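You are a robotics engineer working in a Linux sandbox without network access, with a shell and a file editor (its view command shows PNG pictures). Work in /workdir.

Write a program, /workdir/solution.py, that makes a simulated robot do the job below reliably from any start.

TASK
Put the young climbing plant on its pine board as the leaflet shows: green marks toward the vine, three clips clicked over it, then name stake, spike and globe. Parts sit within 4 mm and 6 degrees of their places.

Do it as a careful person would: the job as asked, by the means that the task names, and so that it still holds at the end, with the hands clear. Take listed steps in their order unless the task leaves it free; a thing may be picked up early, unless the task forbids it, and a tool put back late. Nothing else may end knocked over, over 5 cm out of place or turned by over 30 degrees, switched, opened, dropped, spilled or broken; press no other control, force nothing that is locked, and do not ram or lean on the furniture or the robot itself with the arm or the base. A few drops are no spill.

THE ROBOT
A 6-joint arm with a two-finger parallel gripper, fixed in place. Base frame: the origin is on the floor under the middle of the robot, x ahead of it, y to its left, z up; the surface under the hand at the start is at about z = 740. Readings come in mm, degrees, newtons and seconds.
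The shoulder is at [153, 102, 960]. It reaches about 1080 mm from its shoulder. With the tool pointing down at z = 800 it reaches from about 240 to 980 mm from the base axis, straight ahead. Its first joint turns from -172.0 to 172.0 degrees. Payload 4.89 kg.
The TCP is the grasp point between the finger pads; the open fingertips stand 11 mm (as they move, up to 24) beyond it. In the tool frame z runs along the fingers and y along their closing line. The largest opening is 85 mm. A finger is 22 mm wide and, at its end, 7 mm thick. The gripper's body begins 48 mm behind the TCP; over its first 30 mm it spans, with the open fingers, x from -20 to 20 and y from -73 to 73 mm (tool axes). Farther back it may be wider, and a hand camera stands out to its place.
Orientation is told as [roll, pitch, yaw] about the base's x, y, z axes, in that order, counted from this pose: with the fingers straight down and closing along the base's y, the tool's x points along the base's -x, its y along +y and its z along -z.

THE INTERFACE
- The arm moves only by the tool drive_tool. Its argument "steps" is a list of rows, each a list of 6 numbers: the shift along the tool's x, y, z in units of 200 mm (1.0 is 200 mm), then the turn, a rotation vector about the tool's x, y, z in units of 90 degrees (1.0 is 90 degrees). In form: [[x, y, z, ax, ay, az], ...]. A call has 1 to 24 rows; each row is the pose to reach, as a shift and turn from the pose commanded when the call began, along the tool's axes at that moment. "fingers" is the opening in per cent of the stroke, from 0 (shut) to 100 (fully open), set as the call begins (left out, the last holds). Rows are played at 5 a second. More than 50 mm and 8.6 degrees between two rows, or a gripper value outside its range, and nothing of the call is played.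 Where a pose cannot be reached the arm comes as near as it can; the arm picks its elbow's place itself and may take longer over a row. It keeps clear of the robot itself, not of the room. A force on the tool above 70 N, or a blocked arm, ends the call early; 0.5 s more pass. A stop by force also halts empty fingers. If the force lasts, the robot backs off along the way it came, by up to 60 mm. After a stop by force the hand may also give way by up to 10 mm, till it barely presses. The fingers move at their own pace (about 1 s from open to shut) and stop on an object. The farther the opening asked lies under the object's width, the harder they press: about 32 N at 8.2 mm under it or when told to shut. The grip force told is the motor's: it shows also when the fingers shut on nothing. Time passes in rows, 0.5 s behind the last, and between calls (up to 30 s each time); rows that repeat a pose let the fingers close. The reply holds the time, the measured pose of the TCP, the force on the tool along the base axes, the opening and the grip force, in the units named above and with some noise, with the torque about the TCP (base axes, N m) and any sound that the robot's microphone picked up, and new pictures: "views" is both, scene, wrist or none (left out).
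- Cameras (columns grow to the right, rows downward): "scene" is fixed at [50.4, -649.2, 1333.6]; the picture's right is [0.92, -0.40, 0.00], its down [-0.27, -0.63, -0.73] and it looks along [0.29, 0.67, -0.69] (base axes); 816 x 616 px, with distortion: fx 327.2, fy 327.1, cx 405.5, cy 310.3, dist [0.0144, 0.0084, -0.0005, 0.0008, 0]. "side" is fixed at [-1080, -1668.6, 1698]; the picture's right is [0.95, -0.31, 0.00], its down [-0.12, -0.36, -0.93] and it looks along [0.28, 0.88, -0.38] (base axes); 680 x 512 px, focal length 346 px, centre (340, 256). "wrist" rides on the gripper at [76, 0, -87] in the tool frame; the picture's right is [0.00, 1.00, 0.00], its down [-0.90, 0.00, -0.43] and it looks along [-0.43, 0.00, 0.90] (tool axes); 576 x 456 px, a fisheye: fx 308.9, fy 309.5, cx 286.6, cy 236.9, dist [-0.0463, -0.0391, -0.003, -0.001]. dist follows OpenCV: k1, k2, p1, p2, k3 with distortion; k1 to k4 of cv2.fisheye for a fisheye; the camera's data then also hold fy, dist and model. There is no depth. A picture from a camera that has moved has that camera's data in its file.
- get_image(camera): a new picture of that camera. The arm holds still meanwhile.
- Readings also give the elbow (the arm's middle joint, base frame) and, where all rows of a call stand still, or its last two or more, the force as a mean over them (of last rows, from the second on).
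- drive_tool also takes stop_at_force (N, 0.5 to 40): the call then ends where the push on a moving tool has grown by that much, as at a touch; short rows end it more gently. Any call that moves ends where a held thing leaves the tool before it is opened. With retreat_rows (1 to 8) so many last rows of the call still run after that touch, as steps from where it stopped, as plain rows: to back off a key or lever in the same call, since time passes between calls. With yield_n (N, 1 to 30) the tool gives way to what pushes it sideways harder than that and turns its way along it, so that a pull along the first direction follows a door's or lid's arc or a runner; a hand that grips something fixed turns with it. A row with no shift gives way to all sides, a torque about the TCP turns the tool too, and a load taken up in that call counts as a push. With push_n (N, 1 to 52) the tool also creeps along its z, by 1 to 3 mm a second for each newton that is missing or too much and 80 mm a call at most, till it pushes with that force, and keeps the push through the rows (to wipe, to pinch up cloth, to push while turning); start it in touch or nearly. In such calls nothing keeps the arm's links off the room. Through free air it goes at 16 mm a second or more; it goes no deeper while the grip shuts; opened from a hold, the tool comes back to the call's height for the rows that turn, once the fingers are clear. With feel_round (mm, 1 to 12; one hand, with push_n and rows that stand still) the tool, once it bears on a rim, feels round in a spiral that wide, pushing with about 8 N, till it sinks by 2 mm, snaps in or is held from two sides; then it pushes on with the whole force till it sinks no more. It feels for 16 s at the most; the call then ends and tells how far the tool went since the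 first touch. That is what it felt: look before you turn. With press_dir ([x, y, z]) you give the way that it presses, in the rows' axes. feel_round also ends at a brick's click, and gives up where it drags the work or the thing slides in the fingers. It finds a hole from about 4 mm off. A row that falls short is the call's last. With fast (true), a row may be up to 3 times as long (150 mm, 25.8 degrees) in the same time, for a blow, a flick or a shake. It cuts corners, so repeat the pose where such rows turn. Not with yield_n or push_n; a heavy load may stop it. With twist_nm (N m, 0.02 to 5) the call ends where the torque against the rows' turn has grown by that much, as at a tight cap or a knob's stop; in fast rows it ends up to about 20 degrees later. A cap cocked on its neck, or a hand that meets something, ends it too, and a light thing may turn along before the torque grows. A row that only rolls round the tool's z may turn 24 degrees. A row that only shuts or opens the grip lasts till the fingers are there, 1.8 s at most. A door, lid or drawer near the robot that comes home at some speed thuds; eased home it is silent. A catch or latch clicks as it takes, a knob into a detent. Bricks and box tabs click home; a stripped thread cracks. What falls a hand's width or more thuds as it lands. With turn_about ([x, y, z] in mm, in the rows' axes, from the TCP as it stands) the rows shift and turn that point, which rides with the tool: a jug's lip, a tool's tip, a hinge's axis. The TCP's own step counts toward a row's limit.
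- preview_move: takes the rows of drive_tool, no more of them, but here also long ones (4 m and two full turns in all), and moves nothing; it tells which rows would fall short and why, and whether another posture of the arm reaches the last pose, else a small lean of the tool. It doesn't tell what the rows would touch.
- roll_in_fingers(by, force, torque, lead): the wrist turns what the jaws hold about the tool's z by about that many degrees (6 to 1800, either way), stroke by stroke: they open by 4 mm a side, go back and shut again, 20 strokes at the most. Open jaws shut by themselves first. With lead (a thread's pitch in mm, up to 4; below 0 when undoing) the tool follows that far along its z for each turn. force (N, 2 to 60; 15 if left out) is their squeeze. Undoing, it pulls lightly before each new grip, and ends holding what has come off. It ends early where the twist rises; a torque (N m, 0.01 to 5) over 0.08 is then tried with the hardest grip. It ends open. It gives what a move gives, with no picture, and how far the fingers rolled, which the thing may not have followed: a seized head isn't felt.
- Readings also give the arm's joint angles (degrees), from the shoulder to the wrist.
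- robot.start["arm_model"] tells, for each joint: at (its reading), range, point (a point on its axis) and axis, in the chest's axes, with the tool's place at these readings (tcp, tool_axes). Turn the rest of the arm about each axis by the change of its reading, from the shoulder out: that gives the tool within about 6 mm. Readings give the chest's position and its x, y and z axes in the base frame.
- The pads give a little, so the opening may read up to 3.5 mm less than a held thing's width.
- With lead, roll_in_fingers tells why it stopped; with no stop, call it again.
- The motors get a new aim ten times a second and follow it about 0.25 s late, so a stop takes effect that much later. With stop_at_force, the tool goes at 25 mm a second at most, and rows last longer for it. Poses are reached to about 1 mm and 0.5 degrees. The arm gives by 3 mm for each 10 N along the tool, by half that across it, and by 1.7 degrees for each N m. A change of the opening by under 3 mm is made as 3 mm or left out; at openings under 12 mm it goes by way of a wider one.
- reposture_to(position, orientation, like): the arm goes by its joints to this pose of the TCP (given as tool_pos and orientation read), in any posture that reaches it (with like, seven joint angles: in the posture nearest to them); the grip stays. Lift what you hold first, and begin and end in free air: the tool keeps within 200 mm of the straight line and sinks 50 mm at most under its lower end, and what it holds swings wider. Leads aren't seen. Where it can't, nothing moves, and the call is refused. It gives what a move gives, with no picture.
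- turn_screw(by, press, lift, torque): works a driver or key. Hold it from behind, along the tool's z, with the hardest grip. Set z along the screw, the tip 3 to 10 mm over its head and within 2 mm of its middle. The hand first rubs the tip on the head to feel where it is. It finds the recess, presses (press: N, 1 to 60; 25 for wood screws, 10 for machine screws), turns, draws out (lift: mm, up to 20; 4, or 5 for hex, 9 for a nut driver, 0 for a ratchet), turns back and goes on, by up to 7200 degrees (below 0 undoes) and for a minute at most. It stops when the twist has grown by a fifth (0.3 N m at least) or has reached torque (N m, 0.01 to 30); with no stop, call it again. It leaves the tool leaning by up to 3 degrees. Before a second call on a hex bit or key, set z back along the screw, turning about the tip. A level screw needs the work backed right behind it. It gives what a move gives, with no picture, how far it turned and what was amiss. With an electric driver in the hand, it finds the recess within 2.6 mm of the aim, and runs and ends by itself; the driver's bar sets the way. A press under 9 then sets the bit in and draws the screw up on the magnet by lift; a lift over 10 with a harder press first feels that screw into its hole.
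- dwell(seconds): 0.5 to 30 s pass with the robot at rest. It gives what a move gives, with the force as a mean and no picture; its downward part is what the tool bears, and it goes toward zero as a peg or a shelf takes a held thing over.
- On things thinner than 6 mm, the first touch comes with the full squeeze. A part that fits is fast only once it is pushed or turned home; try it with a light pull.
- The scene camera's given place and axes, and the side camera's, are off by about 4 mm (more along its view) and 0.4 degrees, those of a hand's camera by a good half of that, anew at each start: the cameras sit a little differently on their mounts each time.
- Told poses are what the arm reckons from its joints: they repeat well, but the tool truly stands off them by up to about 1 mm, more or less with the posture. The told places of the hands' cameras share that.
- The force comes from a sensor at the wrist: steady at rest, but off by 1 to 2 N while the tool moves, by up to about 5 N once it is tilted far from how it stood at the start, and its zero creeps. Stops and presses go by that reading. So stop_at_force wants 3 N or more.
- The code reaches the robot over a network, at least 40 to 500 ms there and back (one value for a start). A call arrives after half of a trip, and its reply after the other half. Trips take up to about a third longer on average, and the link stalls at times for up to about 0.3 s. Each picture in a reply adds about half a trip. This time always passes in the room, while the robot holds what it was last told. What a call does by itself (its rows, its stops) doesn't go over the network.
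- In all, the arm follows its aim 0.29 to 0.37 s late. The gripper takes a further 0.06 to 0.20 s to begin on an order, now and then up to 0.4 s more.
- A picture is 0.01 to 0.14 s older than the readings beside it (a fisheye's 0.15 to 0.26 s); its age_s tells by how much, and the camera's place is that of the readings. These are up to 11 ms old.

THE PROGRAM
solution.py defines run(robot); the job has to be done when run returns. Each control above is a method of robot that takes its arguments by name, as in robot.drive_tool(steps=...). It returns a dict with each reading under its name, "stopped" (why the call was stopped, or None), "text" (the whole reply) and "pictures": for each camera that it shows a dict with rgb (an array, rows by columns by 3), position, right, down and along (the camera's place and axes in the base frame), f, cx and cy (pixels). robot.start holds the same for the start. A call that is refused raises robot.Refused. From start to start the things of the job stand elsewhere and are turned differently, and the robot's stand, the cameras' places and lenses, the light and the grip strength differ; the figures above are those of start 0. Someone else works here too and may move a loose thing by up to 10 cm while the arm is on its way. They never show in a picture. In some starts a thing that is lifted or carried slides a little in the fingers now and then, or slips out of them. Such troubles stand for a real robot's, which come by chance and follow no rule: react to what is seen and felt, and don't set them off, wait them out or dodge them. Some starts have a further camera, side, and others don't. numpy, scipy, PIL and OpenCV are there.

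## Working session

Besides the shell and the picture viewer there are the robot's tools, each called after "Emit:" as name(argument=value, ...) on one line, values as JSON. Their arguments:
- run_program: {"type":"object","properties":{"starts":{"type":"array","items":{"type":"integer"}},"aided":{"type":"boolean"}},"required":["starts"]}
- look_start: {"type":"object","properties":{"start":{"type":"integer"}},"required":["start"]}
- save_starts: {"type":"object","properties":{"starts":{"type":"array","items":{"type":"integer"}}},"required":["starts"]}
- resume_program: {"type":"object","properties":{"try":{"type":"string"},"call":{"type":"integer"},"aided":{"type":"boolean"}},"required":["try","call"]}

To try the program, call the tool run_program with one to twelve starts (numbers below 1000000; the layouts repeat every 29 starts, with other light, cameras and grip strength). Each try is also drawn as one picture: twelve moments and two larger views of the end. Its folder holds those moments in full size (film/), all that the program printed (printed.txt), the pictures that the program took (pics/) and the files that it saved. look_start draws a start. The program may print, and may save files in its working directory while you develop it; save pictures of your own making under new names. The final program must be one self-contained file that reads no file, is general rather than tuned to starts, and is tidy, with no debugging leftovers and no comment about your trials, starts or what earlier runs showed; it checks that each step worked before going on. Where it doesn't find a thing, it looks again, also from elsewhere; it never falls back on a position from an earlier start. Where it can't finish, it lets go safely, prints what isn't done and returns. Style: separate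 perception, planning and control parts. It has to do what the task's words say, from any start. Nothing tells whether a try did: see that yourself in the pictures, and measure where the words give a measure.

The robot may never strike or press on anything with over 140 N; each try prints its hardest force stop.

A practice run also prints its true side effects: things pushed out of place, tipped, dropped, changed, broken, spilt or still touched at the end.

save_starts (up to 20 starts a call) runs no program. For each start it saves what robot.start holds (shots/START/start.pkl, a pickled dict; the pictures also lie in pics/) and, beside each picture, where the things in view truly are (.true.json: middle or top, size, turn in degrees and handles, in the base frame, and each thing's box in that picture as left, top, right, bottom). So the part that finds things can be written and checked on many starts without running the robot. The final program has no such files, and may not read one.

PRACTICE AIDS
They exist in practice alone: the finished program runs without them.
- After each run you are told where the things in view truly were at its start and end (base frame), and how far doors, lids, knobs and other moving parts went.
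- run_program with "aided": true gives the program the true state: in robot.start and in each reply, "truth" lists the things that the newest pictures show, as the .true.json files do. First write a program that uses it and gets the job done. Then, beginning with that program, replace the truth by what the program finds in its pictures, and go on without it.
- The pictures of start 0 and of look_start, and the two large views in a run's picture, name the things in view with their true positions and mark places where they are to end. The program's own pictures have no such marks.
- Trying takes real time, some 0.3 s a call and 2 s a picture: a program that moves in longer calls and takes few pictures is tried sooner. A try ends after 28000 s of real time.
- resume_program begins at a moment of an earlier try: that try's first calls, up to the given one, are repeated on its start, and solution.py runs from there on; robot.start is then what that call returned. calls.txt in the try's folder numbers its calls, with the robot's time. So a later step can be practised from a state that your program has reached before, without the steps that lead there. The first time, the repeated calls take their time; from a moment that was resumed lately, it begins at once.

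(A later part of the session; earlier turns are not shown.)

```bash
cd /workdir && cat src/70_handling.py src/60_control.py
```

```text
# ======================================================================================
# Control: looking, picking and placing
# ======================================================================================

# Views for a close look: distance, heading and lean. The heading counts from a part's own where it has a front.
CLOSE_VIEWS = {"pot": [(220, 30, 0), (200, -50, 20)], "board": [(260, 0, 0)], "plant": [(250, 35, 25)],
               "clip": [(190, 0, -10)], "stake": [(190, -40, 20), (190, 40, 20)],
               "spike": [(210, 40, 10)], "globe": [(220, 40, 10)]}
# Views for a second look at a part in the pot; the heading counts from the pot's.
SIDE_VIEWS = [(215, 45, 35), (215, -45, 35)]
# Headings, from its bearing, and leans of the views round a spot where a part may lie in any way.
ROUND_VIEWS = [(65, 20), (0, -15), (-65, 20)]
SOIL_VIEWS = [(50, 35), (0, 20), (-50, 35)]


class Handler:
    """Moves the hand about, keeps the scene up to date from its camera, and picks and places parts."""

    def __init__(self, robot):
        self.arm = Arm(robot)
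        self.planner = Planner(Kinematics(robot.start))
        self.scene = Scene()
        self.origin, self.last_known, self.missed = None, {}, []
        self.lens = Lens(self.arm.pose.inverse() @ camera_pose(robot.start["pictures"]["wrist"]))

    @property
    def world(self):
        """The planner, up to date with the scene."""
        self.planner.learn(self.scene)
        return self.planner

    @property
    def known_world(self):
        """A planner that takes no heed of parts that are unaccounted for."""
        world = self.world.supposing(self.world.load)
        world.floor = MAT_TOP
        return world

    def travel(self, goal, opening=None):
        """Goes to a pose round the obstacles. False where there is no way."""
        narrowing = opening is not None and opening < self.arm.opening - 1
        if narrowing:
            self.arm.grip(opening)
        if self.world.floor > max(MAT_TOP, self.arm.aim.p[2] - 30):
            self.rise()
        rows = self.world.path(self.arm.aim, goal, max(self.arm.opening, opening or 0))
        if rows is None:
            return False
        options = {} if opening is None or narrowing else {"fingers": opening / 0.85}
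        if not self.arm.play(rows + [goal], **options):
            raise Trouble("the arm was held up")
        return True

    def rise(self):
        """Takes the hand up above everything, as straight as the known obstacles allow."""
        world, aim = self.known_world, self.arm.aim
        for reach, swing in ((np.clip(flat(aim.p), 400, 620), 0), (480, 0), (480, -25), (480, 25)):
            yaw = bearing(aim.p) + swing
            goal = Pose(reach * heading(yaw) + 1260 * Z, tool_axes(yaw))
            rows = world.room(goal, self.arm.opening) > 20 and world.path(aim, goal, self.arm.opening)
            if rows and self.arm.play(rows + [goal]):
                return
        raise Trouble("found no way up")

    def back_out(self):
        """Goes back the way it came till the hand has room."""
        world = self.known_world
        self.arm.retrace(lambda pose: world.room(pose, self.arm.opening, plenty=13) > 12)

    def withdraw(self):
        """Draws the hand slowly out from under whatever may lean on it."""
        goal = withdrawal(self.known_world, self.arm.aim, self.arm.opening)
        if goal is None:
            self.back_out()
        else:
            self.arm.line(goal, 12, stop_at_force=7)

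    def shed_plant(self):
        """Rises over an open part of the mat, and lays the plant down there for as long as it comes up on the hand."""
        arm, world = self.arm, self.known_world
        for high, low, aside in shedding_ways(world):
            up = arm.aim.shifted(170 * Z)
            if world.room_along([arm.aim, up, up], arm.opening) > 0:
                arm.line(up, 12)
            arm.play(world.path(arm.aim, high, arm.opening) or [], 15)
            first = arm.picture("scene"), arm.pose.p
            arm.line(arm.aim.shifted(120 * Z), 15)
            if not leaves_move_along(first, (arm.picture("scene"), arm.pose.p)):
                return
            arm.line(low, 12, stop_at_force=7)
            arm.line(Pose((*aside.p[:2], arm.aim.p[2]), aside.R), 12, stop_at_force=7, fingers=100 * (arm.opening < 40))

    def look(self, target=None):
        """A picture from here, in which the held part is refitted and the other parts are checked."""
        view = View(self.arm.picture(), self.lens, self.arm.pose, self.arm.opening)
        if self.scene.held:
            self.scene.weigh(view)
        if self.scene.mat is not None:
            self.scene.follow(view, target)
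        return view

    def look_at(self, point, distance, yaw, lean, target=None):
        """A picture of a point from the best free viewpoint near the wished one; None where there is none."""
        opening = None if self.scene.held else 85
        poses = viewpoints(self.world, point, distance, yaw, lean, opening or self.arm.opening)
        poses = (pose for pose in poses if target in (None, "pot") or self.scene.in_sight(target, pose(CAMERA_PLACE), point))
        for pose in itertools.islice(poses, 4):
            if self.travel(pose, opening):
                return self.look(target)
        return None

    def survey(self, swing=0.0):
        """Pictures of the whole mat from above."""
        mat = self.scene.mat
        sides = sorted((-300, -100, 100, 300), reverse=bool(mat.local(self.arm.aim.p)[1] > 0))
        views = [self.look_at(mat((130, side, 0)), 530, mat.yaw + swing, 0) for side in sides]
        return [view for view in views if view]

    def look_round(self, name, point):
        """Pictures of a point from three sides, past what may hide it."""
        distance, pot = 190 + 0.8 * SHAPES[kind_of(name)].reach, self.scene.poses.get("pot")
        on_pot = name != "pot" and pot is not None and flat(point - pot.p) < POT_RADIUS and point[2] > pot.p[2] + SOIL - 20
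        front, angles = (pot.yaw, SOIL_VIEWS) if on_pot else (bearing(point), ROUND_VIEWS)
        wishes = [(distance, front + yaw, lean) for yaw, lean in angles]
        views = [self.look_at(point, *wish, name) or self.look_at(point, *wish) for wish in wishes]
        return [view for view in views if view]

    def search(self, name):
        """Finds a part anywhere on the bench, first where it was lost, and from other directions while it stays hidden."""
        lost = self.last_known.pop(name, None)
        for swing in (0, -40, 40):
            views = self.survey(swing)
            if lost is not None and not swing:
                views += self.look_round(name, lost)
            places = [None] if lost is None else [lost, None]
            if views and (self.scene.refind(name, views, places) or self.follow_up(name, views)):
                return
        raise Trouble(f"could not find the {name}")

    def follow_up(self, name, views):
        """Looks closely where far views show a faint trace of a part. Whether it is there."""
        trace = self.scene.trace_of(name, views)
        close = [] if trace is None else self.look_round(name, trace)
        return bool(close) and self.scene.refind(name, close, [trace])

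    def look_closely(self, name):
        """The usual close pictures of a part, and whether they all show it at its believed pose."""
        scene, views = self.scene, []
        in_pot = name in scene.potted or name == "pot" and scene.potted
        for distance, yaw, lean in SIDE_VIEWS if in_pot else CLOSE_VIEWS[kind_of(name)]:
            pose, point = scene.poses["pot" if in_pot else name], scene.landmark(name)
            front = pose.yaw if in_pot or name in ("plant", "stake") and pose.tilt < 30 else bearing(point)
            view = self.look_at(point, distance, front + yaw, lean, name)
            if view is not None:
                views.append(view)
                if not scene.track(name, views):
                    return [view], False
        return views, bool(views)

    def locate(self, name, thorough=False):
        """Close pictures that agree on where a part is; follows it where it has been moved or has fallen."""
        scene = self.scene
        for _ in range(5):
            if name not in scene.poses:
                self.search(name)
            point = scene.landmark(name)
            views, seen = self.look_closely(name)
            if seen and scene.is_plain(name) and not thorough:
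                return views
            if name in scene.potted:
                scene.potted.remove(name)
            if not seen and views and scene.find(name, views, point) and flat(scene.landmark(name) - point) > 12:
                continue
            views += self.look_round(name, point)
            share = scene.shares[name] if views and scene.track(name, views) else 0.0
            if not (views and scene.refind(name, views, [point], share)):
                self.search(name)
            elif flat(scene.landmark(name) - point) < 50:
                return views
        raise Trouble(f"could not get a clear look at the {name}")

    def options(self, name, grasps):
        """Ways to take a part; one in the pot only as it was put in."""
        part = self.scene.poses[name]
        if name not in self.scene.potted:
            return pick_options(self.world, name, part, grasps)
        front = seat_of(name, self.scene.poses).R[:, 0]
        options = pick_options(self.world, name, part, grasps, PARTS)
        return [option for option in options if (part @ option[0]).R[:, 0] @ front > 0.97]

    def pick(self, name, views, options):
        """Grasps and lifts a part. False, with the hand clear and empty, where it wasn't there as expected."""
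        scene, arm = self.scene, self.arm
        for stance, grasp, _ in sorted(options, key=lambda option: self.missed.count(option[1]) // 2)[:4]:
            planned = scene.poses[name]
            if self.travel(planned @ stance @ grasp.standoff, grasp.spread):
                break
        else:
            raise Trouble(f"found no way to the {name}")
        if not scene.track(name, views + [self.look(name)], 3.0):
            self.missed.append(grasp)
            return False
        if planned.gap_to(scene.poses[name])[0] > 6:
            return False
        part, standoff = scene.poses[name] @ stance, arm.aim
        tool = part @ grasp.pose
        if self.world.supposing(**{name: None}).room(tool, grasp.spread, ["floor", *scene.potted, "pot"]) < 0:
            return False
        arm.settle(tool.toward(part @ grasp.standoff, 0.35))
        arm.line(tool.backed(-grasp.dip), 5, stop_at_force=5)
        if arm.pose.gap_to(tool)[0] > 3 or not -grasp.give < arm.grip(grasp.shut) - grasp.width < 2.5:
            self.missed.append(grasp)
            arm.grip(grasp.spread)
            arm.line(standoff, 12)
            return False
        self.missed.clear()
        arm.watch_grip(grasp.shut, grasp.width - grasp.give)
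        scene.lifted(name, grasp.pose.inverse(), grasp in GRASPS["clip"])
        self.origin = part
        if not arm.line(lift_of(self.world, arm.aim, upward_of(name, part), arm.opening), 10):
            raise Trouble(f"the {name} did not come up")
        self.look()
        return True

    def take(self, name):
        """Picks a part up in a grasp that can seat it, first shifting it or its neighbour where need be."""
        misses = 0
        for _ in range(7):
            views = self.locate(name, thorough=misses > 1)
            seat = seat_of(name, self.scene.poses)
            grasps = [grasp for grasp in GRASPS[kind_of(name)] if entry_room(self.world, name, seat, grasp) > 0]
            options = self.options(name, grasps)
            if best_room(options) < ROOMY and self.make_room(name, best_room(options), views):
                continue
            if not options:
                raise Trouble(f"the {name} cannot be grasped where it is")
            if self.pick(name, views, options):
                return
            misses += 1
        raise Trouble(f"could not pick up the {name}")

    def make_room(self, name, room, views=None):
        """Tries to move a hemmed-in or fallen part, or its neighbour, to a better place. False if that would not help."""
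        scene = self.scene
        other = name not in scene.potted and part_to_shift(self.world, name, scene.loose, room)
        if other:
            views = views if views and other == name else self.locate(other)
            options = shifting_options(self.world, other, scene.poses[other])
            if options and self.pick(other, views, options):
                self.set_aside()
        return bool(other)

    def set_aside(self):
        """Stands the held part up, or lays it on a free spot, or else back where it was."""
        scene, name = self.scene, self.scene.held
        seats = (seat for ready in ((True, False) if name == "plant" else (True,))
                 for seat in itertools.islice(standing_seats(self.world, name, scene.hold, self.arm.opening, ready), 6))
        seat = next((seat for seat in seats if self.travel(self.tool_for(seat @ STOWING.outside[0]))), None)
        if seat and self.insert(STOWING, functools.partial(self.sight_stand, scene.mat.inverse() @ seat), potted=False):
            return
        may_lie = kind_of(name) in STANCES
        spots = free_spots(self.world, scene.poses["pot"], name, scene.hold, self.arm.opening) if may_lie else ()
        if not any(self.put_down(spot) for spot in itertools.chain(itertools.islice(spots, 6), [self.origin])):
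            raise Trouble(f"found no place to put down the {name}")

    def sight_stand(self, stand, view):
        """A seat in a holder on the mat, from a fresh fit of that holder."""
        self.scene.fit_holders(view, self.scene.mat(stand.p))
        return self.scene.mat @ stand

    def put_down(self, spot):
        """Lowers the held part till it bears, and lets go. False where the way isn't free."""
        scene, arm = self.scene, self.arm
        upward = upward_of(scene.held, spot)
        if not self.travel(self.tool_for(spot.shifted(50 * upward))):
            return False
        self.look()
        if self.world.supposing().room(self.tool_for(spot), arm.opening + 14, ["floor"]) < 1:
            return False
        arm.settle(self.tool_for(spot.shifted(35 * upward)))
        arm.line(self.tool_for(spot), 5, stop_at_force=4)
        arm.release(arm.opening + 14)
        scene.released(arm.pose @ scene.hold)
        arm.line(arm.aim.backed(55), 12)
        return True

    def tool_for(self, part):
        """The tool pose that brings the held part to a pose."""
        return part @ self.scene.hold.inverse()

    def insert(self, entry, sight, potted=True):
        """From the first pose of an entry, leads the held part to the seat that `sight` gives, and lets go of it there.

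        False where it does not go in.
        """
        scene, arm = self.scene, self.arm
        seat = sight(self.look())
        if not self.can_lead(seat, entry):
            return False
        for pose in entry.outside[1:]:
            arm.settle(self.tool_for(seat @ pose))
        for nudge in entry.nudges:
            seat = sight(self.look())
            if not self.can_lead(seat, entry):
                return False
            passed = [self.tool_for(seat @ entry.outside[-1].shifted(nudge))]
            arm.settle(passed[0])
            for pose in entry.inside:
                if not arm.line(self.tool_for(seat @ pose.shifted(nudge)), 4, stop_at_force=4.5):
                    break
                passed.append(arm.aim)
            if self.is_home(seat, entry, sight):
                part = arm.pose @ scene.hold
                arm.release(arm.opening + entry.slack)
                scene.released(part, potted)
                arm.line(entry.way_out(arm.aim, seat), 12)
                return True
            for pose in passed[::-1]:
                arm.line(pose, 6)
        return False

    def can_lead(self, seat, entry):
        """Whether the part still sits in the fingers so that it can be led to a seat, with the arm's links free."""
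        if self.scene.sagging:
            return False
        world = self.world.supposing()
        tools = [self.tool_for(seat @ pose) for pose in (entry.outside[-1], entry.inside[-1])]
        postures = [world.kin.joints(tool, 4) for tool in tools]
        return all(q is not None and world.room(tool, self.arm.opening, list(world.things), q, 1) > 0
                   for tool, q in zip(tools, postures))

    def is_home(self, seat, entry, sight):
        """Whether the held part has gone deep enough; a clip is looked at for that."""
        if self.scene.held not in CLIPS:
            return entry.home[0] < seat.local((self.arm.pose @ self.scene.hold).p)[2] < entry.home[1]
        x, y, z = sight(self.look()).local((self.arm.pose @ self.scene.hold).p)
        return x > -6 and abs(y) < 2 and abs(z) < 3


# ======================================================================================
# Control: moving the arm and the fingers
# ======================================================================================

class Trouble(Exception):
    """A step did not work out."""


class Dropped(Trouble):
    """What the fingers held has left them."""


class Moved(Trouble):
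    """The pot is no longer where it was."""


class Arm:
    """Drives the robot by poses in the base frame and keeps its latest readings."""

    def __init__(self, robot):
        self.robot = robot
        self.reply = robot.start
        self.aim = self.pose
        self.trail = []
        self.sounds = []
        self.empty_under = None

    @property
    def pose(self):
        turn = Rotation.from_euler("xyz", self.reply["orientation"], degrees=True).as_matrix()
        return Pose(self.reply["tool_pos"], turn @ TOOL_DOWN)

    @property
    def opening(self):
        return float(self.reply["grip_width"])

    def _note(self, reply):
        self.reply = {**self.reply, **reply}
        self.sounds += [line[6:].strip() for line in reply["text"].splitlines() if line.startswith("heard:")]

    def has_heard(self, word, since):
        return any(word in sound for sound in self.sounds[since:])

    def _check_grip(self):
        if self.empty_under is not None and self.opening < self.empty_under:
            self.empty_under = None
            raise Dropped("it slipped out of the fingers")

    def picture(self, camera="wrist"):
        self._note(self.robot.get_image(camera=camera))
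        self._check_grip()
        return self.reply["pictures"][camera]

    def play(self, poses, step=49.0, **options):
        """Plays poses as rows of at most `step`. False where the call was stopped or fell short."""
        poses = [row for a, b in zip([self.aim] + poses, poses) for row in a.steps_to(b, step)]
        for first in range(0, len(poses), 24):
            part = [self.aim] + poses[first:first + 24]
            rows = [np.r_[self.aim.local(pose.p) / 200, vec_of(self.aim.R.T @ pose.R) / 90].tolist() for pose in part[1:]]
            try:
                self._note(self.robot.drive_tool(steps=rows, **options))
            except self.robot.Refused as refusal:
                raise Trouble(f"a move was refused: {refusal}") from refusal
            gaps = np.array([self.pose.gap_to(pose) for pose in part])
            arrived = not self.reply["stopped"] and np.all(gaps[-1] < (8, 4))
            self.aim = part[-1] if arrived else self.pose
            self.trail += part[:np.argmin(gaps @ (1, 3))]
            self._check_grip()
            if not arrived:
                return False
        return True

    def line(self, goal, step=20.0, **options):
        """A straight move in rows of at most `step`."""
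        return self.play([goal, goal], step, **options)

    def settle(self, goal, step=15.0):
        """A straight move through free air that ends with the readings on the goal."""
        for _ in range(3):
            if not self.line(goal, step):
                raise Trouble("the arm was held up")
            self.aim = self.pose
            shift, turn = self.aim.gap_to(goal)
            if shift < 0.35 and turn < 0.2:
                break

    def retrace(self, is_clear):
        """Goes back the way it came, leaving out its loops, up to the first pose that is clear."""
        way, trail = [self.aim], self.trail[-300:]
        while trail and len(way) < 40 and not is_clear(way[-1]):
            earliest = next((k for k, pose in enumerate(trail) if max(pose.gap_to(way[-1])) < 0.6), len(trail))
            trail = trail[:max(earliest, 1)]
            way.append(trail.pop())
        self.play(way[1:], 12)
        self.trail = trail

    def grip(self, opening):
        self.play([self.aim] * 4, fingers=float(np.clip(opening / 0.85, 0, 100)))
        return self.opening

    def watch_grip(self, asked, narrowest):
        """From now on, fingers that close under the load's narrowest width, or as far as was asked of them, have lost it."""
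        self.empty_under = max(min(self.opening - 3, narrowest), asked + 0.8)

    def release(self, opening):
        self.empty_under = None
        self.grip(opening)
```

```bash
cd /workdir && sed -n 56,76p runs/087_start168/printed.txt | cut -c1-330; echo ......; sed -n 40,60p runs/087_start167/printed.txt | cut -c1-330; echo ...; sed -n 108,150p runs/087_start167/printed.txt | cut -c1-330
```

```text
[78 203s]  move grip<release<insert F [-0.6  0.2 -0.1] w 19.9 g 0.1 p [734.5, 4.1, 892.0] 
[80 206s] track spike ok 0.99/69 e[-0.7  0.  -0.6] y0.0 t0/0 follow<sits
[80 206s] track pot ok 0.9/193 e[-0.3  1.1  0.4] y-0.0 t0/0 sits<seat
[80 206s] track plant ok 0.69/155 e[ 1.1  2.2 -0.3] y-0.4 t1/0 sits<seat
[80 206s] SITS plant True [0.6 0.9]
[80 206s] ===== clip 1 cpu 67
[82 212s] track clip 1 ok 0.96/137 e[-0.3 -0.9 -0.4] y0.2 t90/90 look_closely<locate
[82 212s] PICK clip 1 0 tilt 0 room 20
[83 216s]  move grip<travel<pick F [ 0.5 -0.6  0. ] w 26.4 g 0.1 p [639.5, -121.9, 839.2] 
[85 219s] track clip 1 NO 0.09/202 e[ 31.7 -45.9  -0.4] y-4.8 t90/90 pick<pick
[85 219s] PICK FAILED
[87 224s] track clip 1 NO 0.0/135 e[ 31.7 -45.9  -0.4] y-4.8 t90/90 look_closely<locate
[87 224s] find clip 1 ok 0.96/155 e[ 0.6 -0.5 -0.1] y-0.3 t90/90 locate<take
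[88 227s]  move travel<look_at<look_closely F [ 0.  -0.4 -0.1] w 84.7 g 0.0 p [589.9, -80.0, 840.2] 
[89 227s] track clip 1 ok 0.95/185 e[ 0.2 -0.1 -0.4] y-1.4 t90/90 look_closely<locate
[89 227s] PICK clip 1 0 tilt 0 room 12
[90 230s]  move grip<travel<pick F [ 0.1 -0.5 -0.1] w 26.8 g 0.1 p [589.8, -80.1, 840.0] 
[92 233s] track clip 1 ok 0.97/145 e[ 0.3 -0.2 -0.4] y-1.0 t90/90 pick<pick
[96 240s]  move line<pick<pick F [-1.6  0.6 -1.2] w 26.8 g 0.0 p [571.3, -92.7, 775.6] 
[97 243s]  move grip<pick<pick F [-1.6  0.6 -1. ] w 12.0 g 40.7 p [571.3, -92.8, 775.7] 
[99 245s] weigh clip 1 0/0 e[ 0.  -1.  -0.8] y-0.9 t90/90 d [ 0.   0.  -0.9  0.   0.   0. ] pick<pick
......
[59 143s] weigh clip 2 0.99/155 e[-1.9  0.1 -0.6] y-0.2 t88/90 d [ 0.9  0.   0.3  0.1  1.9 -0.3] pick<pick
[60 150s]  move travel<put_down<set_aside F [ 1.1 -1.2 -1. ] w 33.1 g 40.4 p [475.2, -145.3, 826.2] 
[61 150s] weigh clip 2 0.98/155 e[ 1.2 -0.2 -0.2] y-0.2 t90/92 d [ 0.9  0.   0.3  0.1  1.9 -0.3] put_down<set_aside
[61 150s] track spike ok 0.97/92 e[-1.3  1.1 -0.3] y0.0 t0/0 follow<put_down
[65 155s]  move line<put_down<set_aside F [ 1.1 -2.1  0.2] w 25.5 g 0.5 p [475.5, -144.4, 789.8] stopped in row 5: the held thing left the tool; the commanded pose is now the measured one
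clearing: it slipped out of the fingers
[66 157s]  move grip<get_clear_of_dropped<recover F [ 1.1 -1.9  0.1] w 25.5 g 0.0 p [475.6, -144.4, 789.7] 
[66 157s] ===== board cpu 60
[68 164s] track board ok 0.97/239 e[ 0.4 -0.  -1.3] y-0.1 t0/0 look_closely<locate
[68 164s] PICK board 0 tilt 0 room 30
[69 167s]  move grip<travel<pick F [-0.1 -0.4 -0.2] w 50.5 g 0.1 p [387.7, 132.2, 914.2] 
[71 171s] track board ok 0.97/162 e[-0.  -0.7 -0.3] y-0.2 t0/0 pick<pick
[75 178s]  move line<pick<pick F [-1.5 -0.2  0.9] w 50.5 g 0.0 p [420.3, 121.3, 776.1] 
[76 180s]  move grip<pick<pick F [-1.  -0.1  1.7] w 30.0 g 41.8 p [420.3, 121.3, 776.2] 
[78 182s] weigh board 0.97/122 e[-0.4 -0.6 -1. ] y-0.4 t0/0 d [-0.1 -0.2 -1.  -0.1  0.2 -0.4] pick<pick
[81 192s] weigh board 0.88/117 e[ 0.7  0.6 -1.1] y0.1 t89/88 d [-2.4  0.9 -4.3  0.3  1.3 -0.8] insert<seat
[81 192s] track pot ok 0.97/131 e[-0.2  1.6  0.7] y-0.3 t0/0 sight_seat<insert
[85 196s] weigh board 0.91/118 e[ 0.4  1.  -1.1] y0.0 t90/89 d [-2.4  0.9 -4.3  0.3  1.3 -0.8] insert<seat
[85 196s] track pot ok 0.99/153 e[-0.2  1.5  0.7] y-0.4 t0/0 sight_seat<insert
[89 202s]  move line<insert<seat F [-0.9 -0.2  0.1] w 30.0 g 42.0 p [637.2, -91.1, 1033.4] 
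[90 207s]  move line<insert<seat F [-1.1 -0.2  1.1] w 30.0 g 41.7 p [637.6, -91.3, 962.1] stopped in row 20: the force on the tool changed by as much as was ask
...
[149 315s] weigh clip 1 0/0 e[-0.5 -0.  -1.4] y0.3 t89/91 d [ 0.   0.  -3.7  0.   4.8  0. ] is_home<insert
[149 315s] track pot ok 0.88/206 e[ 0.2  0.8 -0.5] y-0.0 t0/0 sight_seat<is_home
[149 315s] track board ok 0.86/29 e[0.8 2.3 0.1] y-0.0 t89/89 sight_seat<is_home
[150 317s]  move grip<release<insert F [-0.8 -0.3  0.1] w 27.0 g 0.0 p [631.4, -123.4, 944.2] 
[152 319s] track pot ok 0.85/184 e[0.1 0.9 0.7] y0.0 t0/0 sits<seat
[152 319s] track board ok 0.83/67 e[ 0.3  2.4 -0.2] y0.0 t89/89 sits<seat
[152 319s] track clip 1 ok 0.97/85 e[-0.1  2.5 -0.8] y-1.0 t89/89 sits<seat
[152 319s] SITS clip 1 True [1.6 1.2]
[153 330s]  move travel<click<fit_clip F [ 2.9 -3.1  0.3] w 62.7 g 0.1 p [763.9, 68.4, 1090.5] 
[155 334s] track pot ok 0.71/149 e[0.3 0.1 0.8] y0.2 t0/0 sight_seat<click
[155 334s] track board ok 0.94/77 e[ 1.1 -0.9  0.3] y-0.3 t89/89 sight_seat<click
[155 334s] track clip 1 ok 0.8/90 e[ 0.2  0.4 -1.1] y1.1 t89/89 click<fit_clip
[159 342s]  move line<squeeze<click F [ 1.6 -3.1  0. ] w 62.7 g 0.1 p [633.5, -82.9, 929.1] 
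[160 344s]  move grip<squeeze<click F [ 1.7 -3.4  2.7] w 51.3 g 6.3 p [633.2, -82.8, 929.6] 
[161 346s]  move grip<squeeze<click F [ 2.  -2.7  3.3] w 50.2 g 15.7 p [633.0, -82.4, 930.0]  heard: snap
[162 348s]  move grip<squeeze<click F [ 2.  -3.   0.9] w 61.9 g 0.1 p [633.6, -82.9, 929.1] 
[163 350s] ===== clip 2 cpu 84
[164 354s]  move travel<look_at<survey F [ 0.2  0.5 -0.4] w 84.7 g 0.2 p [507.9, 234.1, 1141.6] 
[178 374s] find clip 2 ok 0.99/135 e[ 0.  -0.2 -0.6] y0.2 t90/90 refind<search
[180 381s] track clip 2 ok 0.98/193 e[-0.5 -0.2 -0.3] y0.7 t90/90 look_closely<locate
[180 381s] PICK clip 2 0 tilt 0 room 14
[181 384s]  move grip<travel<pick F [-0.2  0.4 -0.7] w 25.8 g 0.1 p [471.1, -148.7, 839.8] 
[182 389s]  move travel<pick<pick F [ 2.  -2.9 -0.4] w 25.8 g 0.0 p [431.8, -104.1, 814.8]  out of reach, approached as far as the arm can: row 18 (row 18: the arm would meet the robot's body; short by 6.0 mm and 3.0 degrees) [-28.4, 36.7, 0.0, 159.6, 238.3, 101.6, 7.6]
clip 2: the arm was held up
[185 401s] track clip 2 NO 0.18/102 e[29.5 40.8 -0.3] y-0.3 t90/90 follow<look_at
[185 401s] find clip 2 NO 0.69/94  follow<look_at
[185 401s] track pot ok 0.88/176 e[-0.1  0.3  0.6] y-0.0 t0/0 look_closely<locate
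[186 408s]  move travel<look_at<look_closely F [ 1.  -1.6 -0.2] w 85.1 g 0.1 p [586.9, -170.4, 937.2] 
[187 408s] track clip 2 NO 0.0/162 e[29.5 40.8 -0.3] y-0.3 t90/90 follow<look_at
[187 408s] find clip 2 NO 0/0  follow<look_at
[187 408s] track pot ok 0.88/191 e[-0.   0.3  0.6] y-0.0 t0/0 look_closely<locate
[189 414s] track clip 2 NO 0.27/196 e[29.5 40.8 -0.3] y-0.3 t90/90 look_closely<locate
[189 414s] find clip 2 ok 0.98/194 e[-0.7  0.3 -0.2] y0.1 t90/90 locate<take
[191 417s] track clip 2 ok 0.95/146 e[-0.7  0.2  0. ] y0.6 t90/90 look_closely<locate
[191 417s] PICK clip 2 3 tilt 0 room 15
[192 420s]  move grip<travel<pick F [-0.9  1.3 -0.1] w 25.8 g 0.0 p [457.1, -193.4, 840.0] 
[193 423s]  move travel<pick<pick F [ 2.1 -1.7 -1. ] w 25.8 g 0.1 p [407.9, -151.3, 827.8]  out of reach, approached as far as the arm can: row 12 (row 12: the arm would meet the robot's body; short by 5.0 mm and 1.0 degrees) [-44.6, 10.9, 0.0, 158.9, 198.5, 89.3, -1.6]
[194 423s] track clip 2 ok 1.0/156 e[-0.7  0.1 -0.5] y0.1 t90/90 pick<pick
[198 430s]  move line<pick<pick F [ 1.9 -1.8  0.1] w 25.8 g 0.1 p [427.9, -169.7, 776.9] 
[199 432s]  move grip<pick<pick F [ 1.7 -1.4  0.1] w 12.2 g 41.8 p [427.9, -169.7, 776.9] 
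[201 434s] weigh clip 2 0/0 e[-0.2  0.2 -0.8] y0.0 t90/90 d [-0.   0.  -0.5  0.   0.   0. ] pick<pick
[203 441s] weigh clip 2 0/0 e[-0.6 -0.5  0.1] y0.6 t89/89 d [-0.   0.  -0.5  0.   0.   0. ] insert<seat
[203 441s] track pot ok 0.9/183 e[0.  0.5 0.6] y-0.0 t0/0 sight_seat<insert
```

```bash
cd /workdir && cat src/40_arm.py src/45_world.py
```

```text
# ======================================================================================
# Planning: the arm's kinematics and the hand's shape
# ======================================================================================

class Kinematics:
    """Closed-form kinematics of the arm in its elbow-up posture."""

    UPPER, FORE, SIDE, WRIST, TOOL = 425.0, 392.1, 134.0, 100.0, 242.1
    LOW = np.array([-160.0, -80.0, 9.0, -55.0, 10.0, -170.0])
    HIGH = np.array([160.0, 100.0, 161.0, 268.0, 162.0, 170.0])
    RADII = np.array([85.0, 65.0, 50.0, 46.0, 46.0, 45.0])

    def __init__(self, start):
        self.hub = np.array(start["chest position"], float) + start["arm_model"]["point"][0]

    def joints(self, pose, give=0.0):
        """The joint angles for a pose of the TCP; None where it is out of reach with the limits widened by `give`."""
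        along = pose.R[:, 2]
        wrist = pose.p - self.TOOL * along - self.hub
        if flat(wrist) < self.SIDE + 40 - give:
            return None
        q1 = bearing(wrist) - math.degrees(math.asin(self.SIDE / flat(wrist)))
        out, left = heading(q1), heading(q1 + 90)
        q5 = math.degrees(math.acos(np.clip(along @ left, -1, 1)))
        pitch = math.atan2(-(along @ out), -along[2])
        r = wrist @ out - self.WRIST * math.cos(pitch)
        h = wrist[2] + self.WRIST * math.sin(pitch)
        cosine = (r * r + h * h - self.UPPER ** 2 - self.FORE ** 2) / (2 * self.UPPER * self.FORE)
        if abs(cosine) > 1 + give / 1000:
            return None
        cosine = min(cosine, 1.0)
        q3 = math.acos(cosine)
        q2 = math.atan2(r, h) - math.atan2(self.FORE * math.sin(q3), self.UPPER + self.FORE * cosine)
        pivot = out * math.cos(pitch) - Z * math.sin(pitch)
        q6 = math.atan2(pose.R[:, 1] @ pivot, -(pose.R[:, 0] @ pivot))
        q = np.array([q1, math.degrees(q2), math.degrees(q3), math.degrees(q2 + q3 - pitch), q5, math.degrees(q6)])
        return q if np.all(q >= self.LOW - give) and np.all(q <= self.HIGH + give) else None

    def _chain(self, q):
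        out, left = heading(q[0]), heading(q[0] + 90)
        q2, q3, q4, q5 = np.radians(q[1:5])
        elbow = self.hub + self.UPPER * (out * math.sin(q2) + Z * math.cos(q2))
        fore = elbow + self.FORE * (out * math.sin(q2 + q3) + Z * math.cos(q2 + q3))
        pitch = q2 + q3 - q4
        pivot = out * math.cos(pitch) - Z * math.sin(pitch)
        along = -math.sin(q5) * (out * math.sin(pitch) + Z * math.cos(pitch)) + math.cos(q5) * left
        return left, elbow, fore, pivot, along, fore + self.SIDE * left + self.WRIST * pivot

    def pose(self, q):
        _, _, _, pivot, along, wrist = self._chain(q)
        side = pivot[[1, 2, 0]] * along[[2, 0, 1]] - pivot[[2, 0, 1]] * along[[1, 2, 0]]
        return Pose(wrist + self.TOOL * along, np.array([-pivot, side, along]).T @ rot_z(q[5]))

    def links(self, q):
        """Capsules round the links: base, upper arm, forearm and the three of the wrist."""
        left, elbow, fore, pivot, along, wrist = self._chain(q)
        knuckle = fore + self.SIDE * left
        return Capsules([(self.hub - 260 * Z, self.hub + 20 * Z), (self.hub + 138 * left, elbow + 138 * left),
                         (elbow + 7 * left, fore + 7 * left), (fore - 15 * left, knuckle),
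                         (knuckle - 25 * pivot, wrist), (wrist - 25 * along, wrist + 75 * along)], self.RADII)


class Capsules:
    """Line segments, each with a radius."""

    def __init__(self, ends, radii):
        self.ends, self.radii = np.array(ends), radii
        self.starts, self.runs = self.ends[:, 0], self.ends[:, 1] - self.ends[:, 0]
        self.squares = np.sum(self.runs ** 2, axis=1)

    def gaps(self, points):
        """How far each point lies outside each capsule."""
        along = points @ self.runs.T - np.sum(self.starts * self.runs, axis=1)
        share = np.minimum(np.maximum(along / self.squares, 0), 1)
        direct = np.sum(points ** 2, axis=1)[:, None] - 2 * points @ self.starts.T + np.sum(self.starts ** 2, axis=1)
        return np.sqrt(np.abs(direct - share * (2 * along - share * self.squares))) - self.radii


class Prism:
    """A convex outline in a plane of the tool frame, drawn out to both sides of that plane."""

    def __init__(self, outline, across, half):
        outline = cv2.convexHull(np.array(outline, np.float32))[:, 0].astype(float)
        plane = [axis for axis in range(3) if axis != across]
        edges = np.roll(outline, -1, axis=0) - outline
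        normals = unit(np.column_stack([edges[:, 1], -edges[:, 0]]))
        self.normals = np.zeros((len(outline), 3))
        self.normals[:, plane] = normals
        self.offsets = np.sum(normals * outline, axis=1)
        self.across, self.half = across, half
        self.corners = np.zeros((2, len(outline), 3))
        self.corners[:, :, plane] = outline
        self.corners[:, :, across] = [[-half], [half]]
        self.corners = self.corners.reshape(-1, 3)


def round_bar(a, b, radius):
    """The outline of a flat link with round ends."""
    turn = np.radians(np.arange(0, 360, 45) + 22.5)
    ring = 1.04 * radius * np.column_stack([np.cos(turn), np.sin(turn)])
    return np.vstack([ring + a, ring + b])


class Hand:
    """The gripper and its camera as convex pieces in the tool frame, for one opening."""

    _known = {}

    def __init__(self, opening):
        half = opening / 2
        swing = math.asin((half - 5.7) / 57.5)
        self.tip = self.tip_at(opening)
        knuckle = np.array([half + 7.5, self.tip - 44.5])
        outer = knuckle + (18.0, -6.5)
        drive = math.radians(39.8 - 7.4) - swing
        crank = np.array([30.6 + 31.8 * math.cos(drive), -83.5 + 31.8 * math.sin(drive)])
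        pad = [(half, self.tip), (half + 8, self.tip), (half + 14, self.tip - 7),
               (half + 14, self.tip - 38), (half, self.tip - 38)]
        pad_back = [(half + 8, self.tip - 16), (half + 14, self.tip - 16)]
        finger = [(np.vstack([round_bar(knuckle, outer, 6.5), pad_back]), 13.5),
                  (round_bar(knuckle, (13.2, -77.5), 6.5), 19.5),
                  (round_bar(outer, crank, 7.0), 13.5),
                  (round_bar(crank, (30.6, -83.5), 7.0), 9.0)]
        self.pads = [Prism(np.array(pad) * (side, 1), 0, 11.0) for side in (-1, 1)]
        self.rest = [Prism(outline * (side, 1), 0, width) for outline, width in finger for side in (-1, 1)]
        self.rest += [Prism([(-20, -50), (20, -50), (43, -78), (43, -100), (-43, -100), (-43, -78)], 0, 20.0),
                      Prism([(-20, -72), (20, -72), (38, -100), (38, -150), (-38, -150), (-38, -100)], 1, 27.0),
                      Prism([(-20, -72), (20, -72), (38, -100), (38, -150), (-38, -150), (-38, -100)], 0, 27.0),
                      Prism([(-57, -79), (-28, -79), (-28, -126), (-57, -126)], 1, 20.0),
                      Prism([(64, -95), (89, -81), (100, -104), (75, -118)], 1, 16.0),
                      Prism([(36, -117), (72, -101), (76, -111), (36, -128)], 1, 7.0)]
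        self.camera = self.rest[-2]
        pieces = self.pads + self.rest
        self.normals = np.vstack([piece.normals for piece in pieces])
        self.offsets = np.concatenate([piece.offsets for piece in pieces])
        self.first = np.cumsum([0] + [len(piece.offsets) for piece in pieces[:-1]])
        self.across, self.halves = [piece.across for piece in pieces], np.array([piece.half for piece in pieces])
        self.pad_corners = np.vstack([piece.corners for piece in self.pads])
        self.corners = np.vstack([piece.corners for piece in pieces])
        self.tips = skin([piece.corners for piece in self.pads], 5.0)
        self.in_view = [piece.corners for piece in self.pads + self.rest[:-2]]

    def shape(self):
        return Shape(coloured("hand", self.in_view))

    @staticmethod
    def tip_at(opening):
        """How far the fingertips stand beyond the TCP."""
        return -33.2 + math.sqrt(57.5 ** 2 - (opening / 2 - 5.7) ** 2)

    @classmethod
    def at(cls, opening):
        key = int(round(np.clip(opening, 0, 85)))
        if key not in cls._known:
            cls._known[key] = cls(key)
        return cls._known[key]

    def distance(self, points):
        """How far points lie outside the hand, never overrated."""
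        beside = np.maximum.reduceat(self.normals @ points.T - self.offsets[:, None], self.first)
        above = np.abs(points.T[self.across]) - self.halves[:, None]
        return np.where((beside > 0) & (above > 0), np.sqrt(beside ** 2 + above ** 2), np.maximum(beside, above)).min(axis=0)


# ======================================================================================
# Planning: obstacles and paths
# ======================================================================================

STAND = (Blob(box_points((-95, -215, 780), (135, 120, 780), 25.0), 22.0)
         .joined(Blob(spaced([(-88, -177, 800), (-88, -177, 1540)], 25.0), 32.0))
         .joined(Blob(box_points((-60, -230, 1530), (20, -150, 1530), 40.0), 70.0)))
BLIND_FLOOR = 1110.0
UNSEEN_FLOORS = {"plant": BLIND_FLOOR, "board": BLIND_FLOOR, "pot": 890.0, "globe": 855.0, "spike": 840.0}


class Planner:
    """Knows the obstacles, measures the room round the arm and finds paths."""

    FAR = 60.0

    def __init__(self, kinematics):
        self.kin = kinematics
        self.things = {"stand": STAND}
        self.floor = BLIND_FLOOR
        self.mat, self.leaflet = None, None
        self.load = None
        self.random = np.random.default_rng(0)

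    def learn(self, scene):
        """Takes its obstacles and its load from the scene; keeps high while a tall part is unaccounted for."""
        self.mat, self.leaflet = scene.mat, scene.leaflet
        self.things = {name: BLOBS[kind_of(name)].placed(pose) for name, pose in scene.poses.items()}
        self.things["stand"] = STAND
        if scene.mat is not None:
            self.things.update({f"holder {k}": blob.placed(scene.mat) for k, blob in enumerate(HOLDER_BLOBS)})
        self.load = scene.held and BLOBS[kind_of(scene.held)].placed(scene.hold)
        known = set(scene.poses) | {scene.held}
        self.floor = max([MAT_TOP] + [floor for name, floor in UNSEEN_FLOORS.items() if name not in known])

    def supposing(self, load=None, **things):
        """A planner with another load, and with things added or, where given as None, taken away."""
        other = copy.copy(self)
        other.load = load
        other.things = {name: blob for name, blob in {**self.things, **things}.items() if blob is not None}
        return other

    def room(self, pose, opening, ignore=(), q=None, plenty=FAR):
        """The least gap, up to `plenty`, between arm, hand or load and the rest; hand and load may touch what is ignored."""
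        q = self.kin.joints(pose) if q is None else q
        if q is None:
            return -math.inf
        hand, links = Hand.at(opening), self.kin.links(q)
        corners = pose(hand.corners)
        load = self.load and self.load.placed(pose)
        least = min(self._room_from_self(links, corners, load, plenty),
                    (links.ends[2:, :, 2].min(axis=1) - links.radii[2:]).min() - self.floor,
                    self._room_from_back(links.ends[2:].reshape(-1, 3)) - 50,
                    self._room_from_back(np.vstack([corners, load.points]) if load else corners))
        if "floor" not in ignore:
            lowest = np.vstack([pose(hand.tips), load.points]) if load else pose(hand.tips)
            least = min(least, corners[len(hand.pad_corners):, 2].min() - self.floor, self._height(lowest))
            if "pot" in self.things and "pot" not in ignore:
                x, y, z = self.things["pot"].frame.local(lowest).T
                least = min(least, z[np.hypot(x, y) < POT_RADIUS - 12].min(initial=math.inf) - SOIL)
        middle = pose((15, 0, -70))
        centres = np.array([thing.centre for thing in self.things.values()])
        reaches = np.array([thing.reach for thing in self.things.values()])
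        from_arm = links.gaps(centres)[:, 1:].min(axis=1) - reaches
        from_hand = np.linalg.norm(centres - middle, axis=1) - reaches - 115
        from_load = np.linalg.norm(centres - load.centre, axis=1) - reaches - load.reach if load else reaches + self.FAR
        for (name, thing), *bounds in zip(self.things.items(), from_arm, from_hand, from_load):
            if bounds[0] < least:
                least = thing.least(lambda points: links.gaps(points)[:, 1:].min(axis=1), least)
            if bounds[1] < least and name not in ignore:
                least = thing.least(lambda points: hand.distance(pose.local(points)), least)
            if bounds[2] < least and name not in ignore:
                least = load.least(thing.distance, least)
        return least

    def _height(self, points):
        """How far the lowest of some points is above the mat, or above the bench beside it."""
        if self.floor > MAT_TOP or points[:, 2].min() > MAT_TOP + self.FAR:
            return points[:, 2].min() - self.floor
        local = self.mat.local(points)
        return (local[:, 2] + np.clip((np.abs(local[:, :2]) - MAT_HALF).max(axis=1) - 2, 0, MAT_THICK)).min()

    def _room_from_back(self, points):
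        """The gap to the leaflet, which may stand anywhere behind the mat till it is seen, and to the wall and its shelf."""
        if self.mat is None:
            return math.inf
        depth, side, height = (self.leaflet or self.mat @ Pose((185, 0, -MAT_THICK))).local(points).T
        beside = np.abs(side) - (235 if self.leaflet else math.inf)
        leaflet = np.max([0.58 * height - 0.81 * depth - 3, height - 285, beside], axis=0)
        depth, _, height = self.mat.local(points).T
        return min(leaflet.min(), np.maximum(250 - depth, 700 - height).min(), 410 - depth.max())

    @staticmethod
    def _room_from_self(links, corners, load, plenty):
        """The gap from hand, wrist and load to the base and the long links."""
        wrist = links.gaps(links.ends[4:].reshape(-1, 3))
        gaps = [links.gaps(corners)[:, :3].min(), wrist[:, :2].min() - 46, wrist[-1, 2] - 59]
        if load:
            gaps.append(load.least(lambda points: links.gaps(points)[:, :5].min(axis=1), plenty))
        return min(min(gaps) + 10, plenty)

    def room_along(self, poses, opening, ignore=(), enough=-math.inf):
        """The least room on straight lines through the poses; gives up once it is under `enough`."""
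        least = self.FAR
        for a, b in zip(poses, poses[1:]):
            for pose in [a] + a.steps_to(b, 6):
                least = self.room(pose, opening, ignore, plenty=least)
                if least < enough:
                    return least
        return least

    def path(self, start, goal, opening, margin=22.0):
        """Poses from start to goal that keep clear of everything, each with its room, or None."""
        qa, qb = self.kin.joints(start, give=20), self.kin.joints(goal)
        if qa is None or qb is None:
            return None
        ends = [(start, self.room(start, opening, q=qa)), (goal, self.room(goal, opening))]

        def clear(q):
            pose = self.kin.pose(q)
            wanted = min([margin] + [0.8 * room - 1 + 0.1 * np.linalg.norm(pose.p - end.p) for end, room in ends])
            return pose.R[2, 2] < 0.3 and self.room(pose, opening, q=q, plenty=wanted) >= wanted

        def free(a, b):
            count = self._steps(a, b, 14.0)
            order = sorted(range(1, count + 1), key=lambda k: -(k & -k))
            return all(clear(a + (b - a) * k / count) for k in order)

        corners = [qa, qb] if free(qa, qb) else self._detour(qa, qb, clear, free)
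        if corners is None:
            return None
        dense = []
        for a, b in zip(corners, corners[1:]):
            count = self._steps(a, b, 5.0)
            dense += [a + (b - a) * k / count for k in range(1, count + 1)]
        return self._paced(start, dense, opening)

    def _steps(self, a, b, length):
        sweep = np.abs(b - a) @ (13.0, 12.0, 9.0, 5.0, 4.5, 2.0)
        shift, turn = self.kin.pose(a).gap_to(self.kin.pose(b))
        return max(1, math.ceil(max(0.35 * sweep, shift + 2.5 * turn) / length))

    def _detour(self, qa, qb, clear, free):
        """Grows a tree from each end till they meet, then cuts corners."""
        trees = [[(qa, None)], [(qb, None)]]
        weights = np.array([3.0, 3.0, 2.0, 1.0, 1.0, 0.5])

        def trace(tree, index):
            return [] if index is None else trace(tree, tree[index][1]) + [tree[index][0]]

        for attempt in range(1500):
            spread = np.array([12.0, 14.0, 16.0, 20.0, 20.0, 20.0]) * (0.4 + attempt / 250)
            side = attempt % 2
            share = self.random.random() ** 2
            q = qa + (qb - qa) * (1 - share if side else share) + spread * self.random.normal(size=6)
            if np.any(q < self.kin.LOW) or np.any(q > self.kin.HIGH) or not clear(q):
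                continue
            links = []
            for tree in trees:
                nearest = sorted(range(len(tree)), key=lambda k: np.linalg.norm((tree[k][0] - q) * weights))
                links.append(next((k for k in nearest[:2] if free(tree[k][0], q)), None))
            if None not in links:
                corners = trace(trees[0], links[0]) + [q] + trace(trees[1], links[1])[::-1]
                return self._shortened(corners, free)
            for tree, link in zip(trees, links):
                if link is not None:
                    tree.append((q, link))
        return None

    @staticmethod
    def _shortened(corners, free):
        for _ in range(3):
            k = 1
            while k < len(corners) - 1:
                before, after = corners[k - 1], corners[k + 1]
                pulled = 0.6 * corners[k] + 0.2 * (before + after)
                if free(before, after):
                    del corners[k]
                    continue
                if free(before, pulled) and free(pulled, after):
                    corners[k] = pulled
                k += 1
        return corners

    def _paced(self, start, dense, opening):
        """Thins a dense path out to rows: long ones in the open, short ones near things."""
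        rows, last, previous, pace = [], start, None, 1.0
        for k, q in enumerate(dense):
            pose = self.kin.pose(q)
            if k % 3 == 0:
                pace = max(self.room(pose, opening, q=q, plenty=45) / 45, 0.3)
            shift, turn = last.gap_to(pose)
            if previous is not None and (shift > 45 * pace or turn > 8 * pace):
                rows.append(previous)
                last = previous
            previous = pose
        return rows + [previous]
```

```bash
cd /workdir && grep -h "robot's body" runs/0[4-9]*/printed.txt | sed 's/.*p \[/[/' | sed "s/out of reach, approached as far as the arm can: row [0-9]* (row [0-9]*: the arm would meet the robot's body;//" | cut -c1-200 | sort | uniq | tail -40; grep -l "robot's body" runs/*/printed.txt; grep -h "out of reach" runs/0[5-9]*/printed.txt | grep -v "robot's body" | cut -c1-330 | tail
```

```text
 short by 5.0 mm and 2.0 degrees)
[407.9, -151.3, 827.8]   short by 5.0 mm and 1.0 degrees) [-44.6, 10.9, 0.0, 158.9, 198.5, 89.3, -1.6]
[425.7, -96.9, 824.4]   short by 5.0 mm and 2.0 degrees) [-28.3, 23.9, 0.0, 159.7, 219.7, 101.0, 12.5]
[431.8, -104.1, 814.8]   short by 6.0 mm and 3.0 degrees) [-28.4, 36.7, 0.0, 159.6, 238.3, 101.6, 7.6]
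runs/003_start0/printed.txt
runs/079_start113/printed.txt
runs/085_start138/printed.txt
runs/087_start167/printed.txt
[295 608s]  move line<insert<seat F [-0.5  2.3 -0.3] w 12.1 g 26.9 p [810.9, -58.1, 1082.5]  out of reach, approached as far as the arm can: row 7 (row 7: joint 3 at its end (1 is at the shoulder); short by 4.0 mm and 2.0 degrees) [-26.1, 64.0, 0.0, 3.5, 28.6, 53.5, -144.4]
[317 636s]  move line<insert<seat F [-0.9  1.8  1. ] w 12.1 g 26.7 p [810.1, -53.0, 1084.2]  out of reach, approached as far as the arm can: row 7 (row 7: joint 3 at its end (1 is at the shoulder); short by 3.0 mm and 2.0 degrees) [-25.6, 64.5, 0.0, 1.9, 28.1, 54.1, -144.2]
```

```bash
cd /workdir && head -5 runs/087_start167/calls.txt | cut -c1-300; grep -h "robot's body" runs/079_start113/printed.txt runs/085_start138/printed.txt | cut -c1-330; ls runs/087_start167 | head; cat dev/mklog.py | head -120
```

```text
1 5.3 s drive_tool
2 7.0 s drive_tool
3 7.1 s get_image
4 18.7 s drive_tool
5 18.9 s get_image
out of reach, approached as far as the arm can: row 5 (row 5: the arm would meet the robot's body; short by 5.0 mm and 2.0 degrees)
[185 406s]  move travel<pick<pick F [ 1.  -2.8  1.6] w 25.6 g 0.1 p [425.7, -96.9, 824.4]  out of reach, approached as far as the arm can: row 15 (row 15: the arm would meet the robot's body; short by 5.0 mm and 2.0 degrees) [-28.3, 23.9, 0.0, 159.7, 219.7, 101.0, 12.5]
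calls.txt
film
film.png
meta.pkl
pics
printed.txt
solution.py
# mklog.py [run folder, step] [-x experiment]: solution.py with logging, optionally set to resume at a step
import sys,pickle,base64,glob
A=sys.argv[1:]; extra=''
if '-x' in A: i=A.index('-x'); extra=open(f'/workdir/dev/{A[i+1]}.py').read()+'\n'+'\n'.join(A[i+2:])+'\n'; A=A[:i]
s=''.join(open(f).read() for f in sorted(glob.glob('/workdir/src/*.py')))
open('/workdir/dev/full.py','w').write(s)
s+=open('/workdir/dev/log.py').read()
if A:
    m=pickle.load(open(f'/workdir/runs/{A[0]}/meta.pkl','rb')); k=A[1]
    st=m[int(k)]['state'] if k.isdigit() else m['step '+k]; print('resume at call',st['calls'])
    s+=f'STATE={base64.b64encode(pickle.dumps(st))!r}\n'
open('/workdir/solution.py','w').write(s+extra)
```

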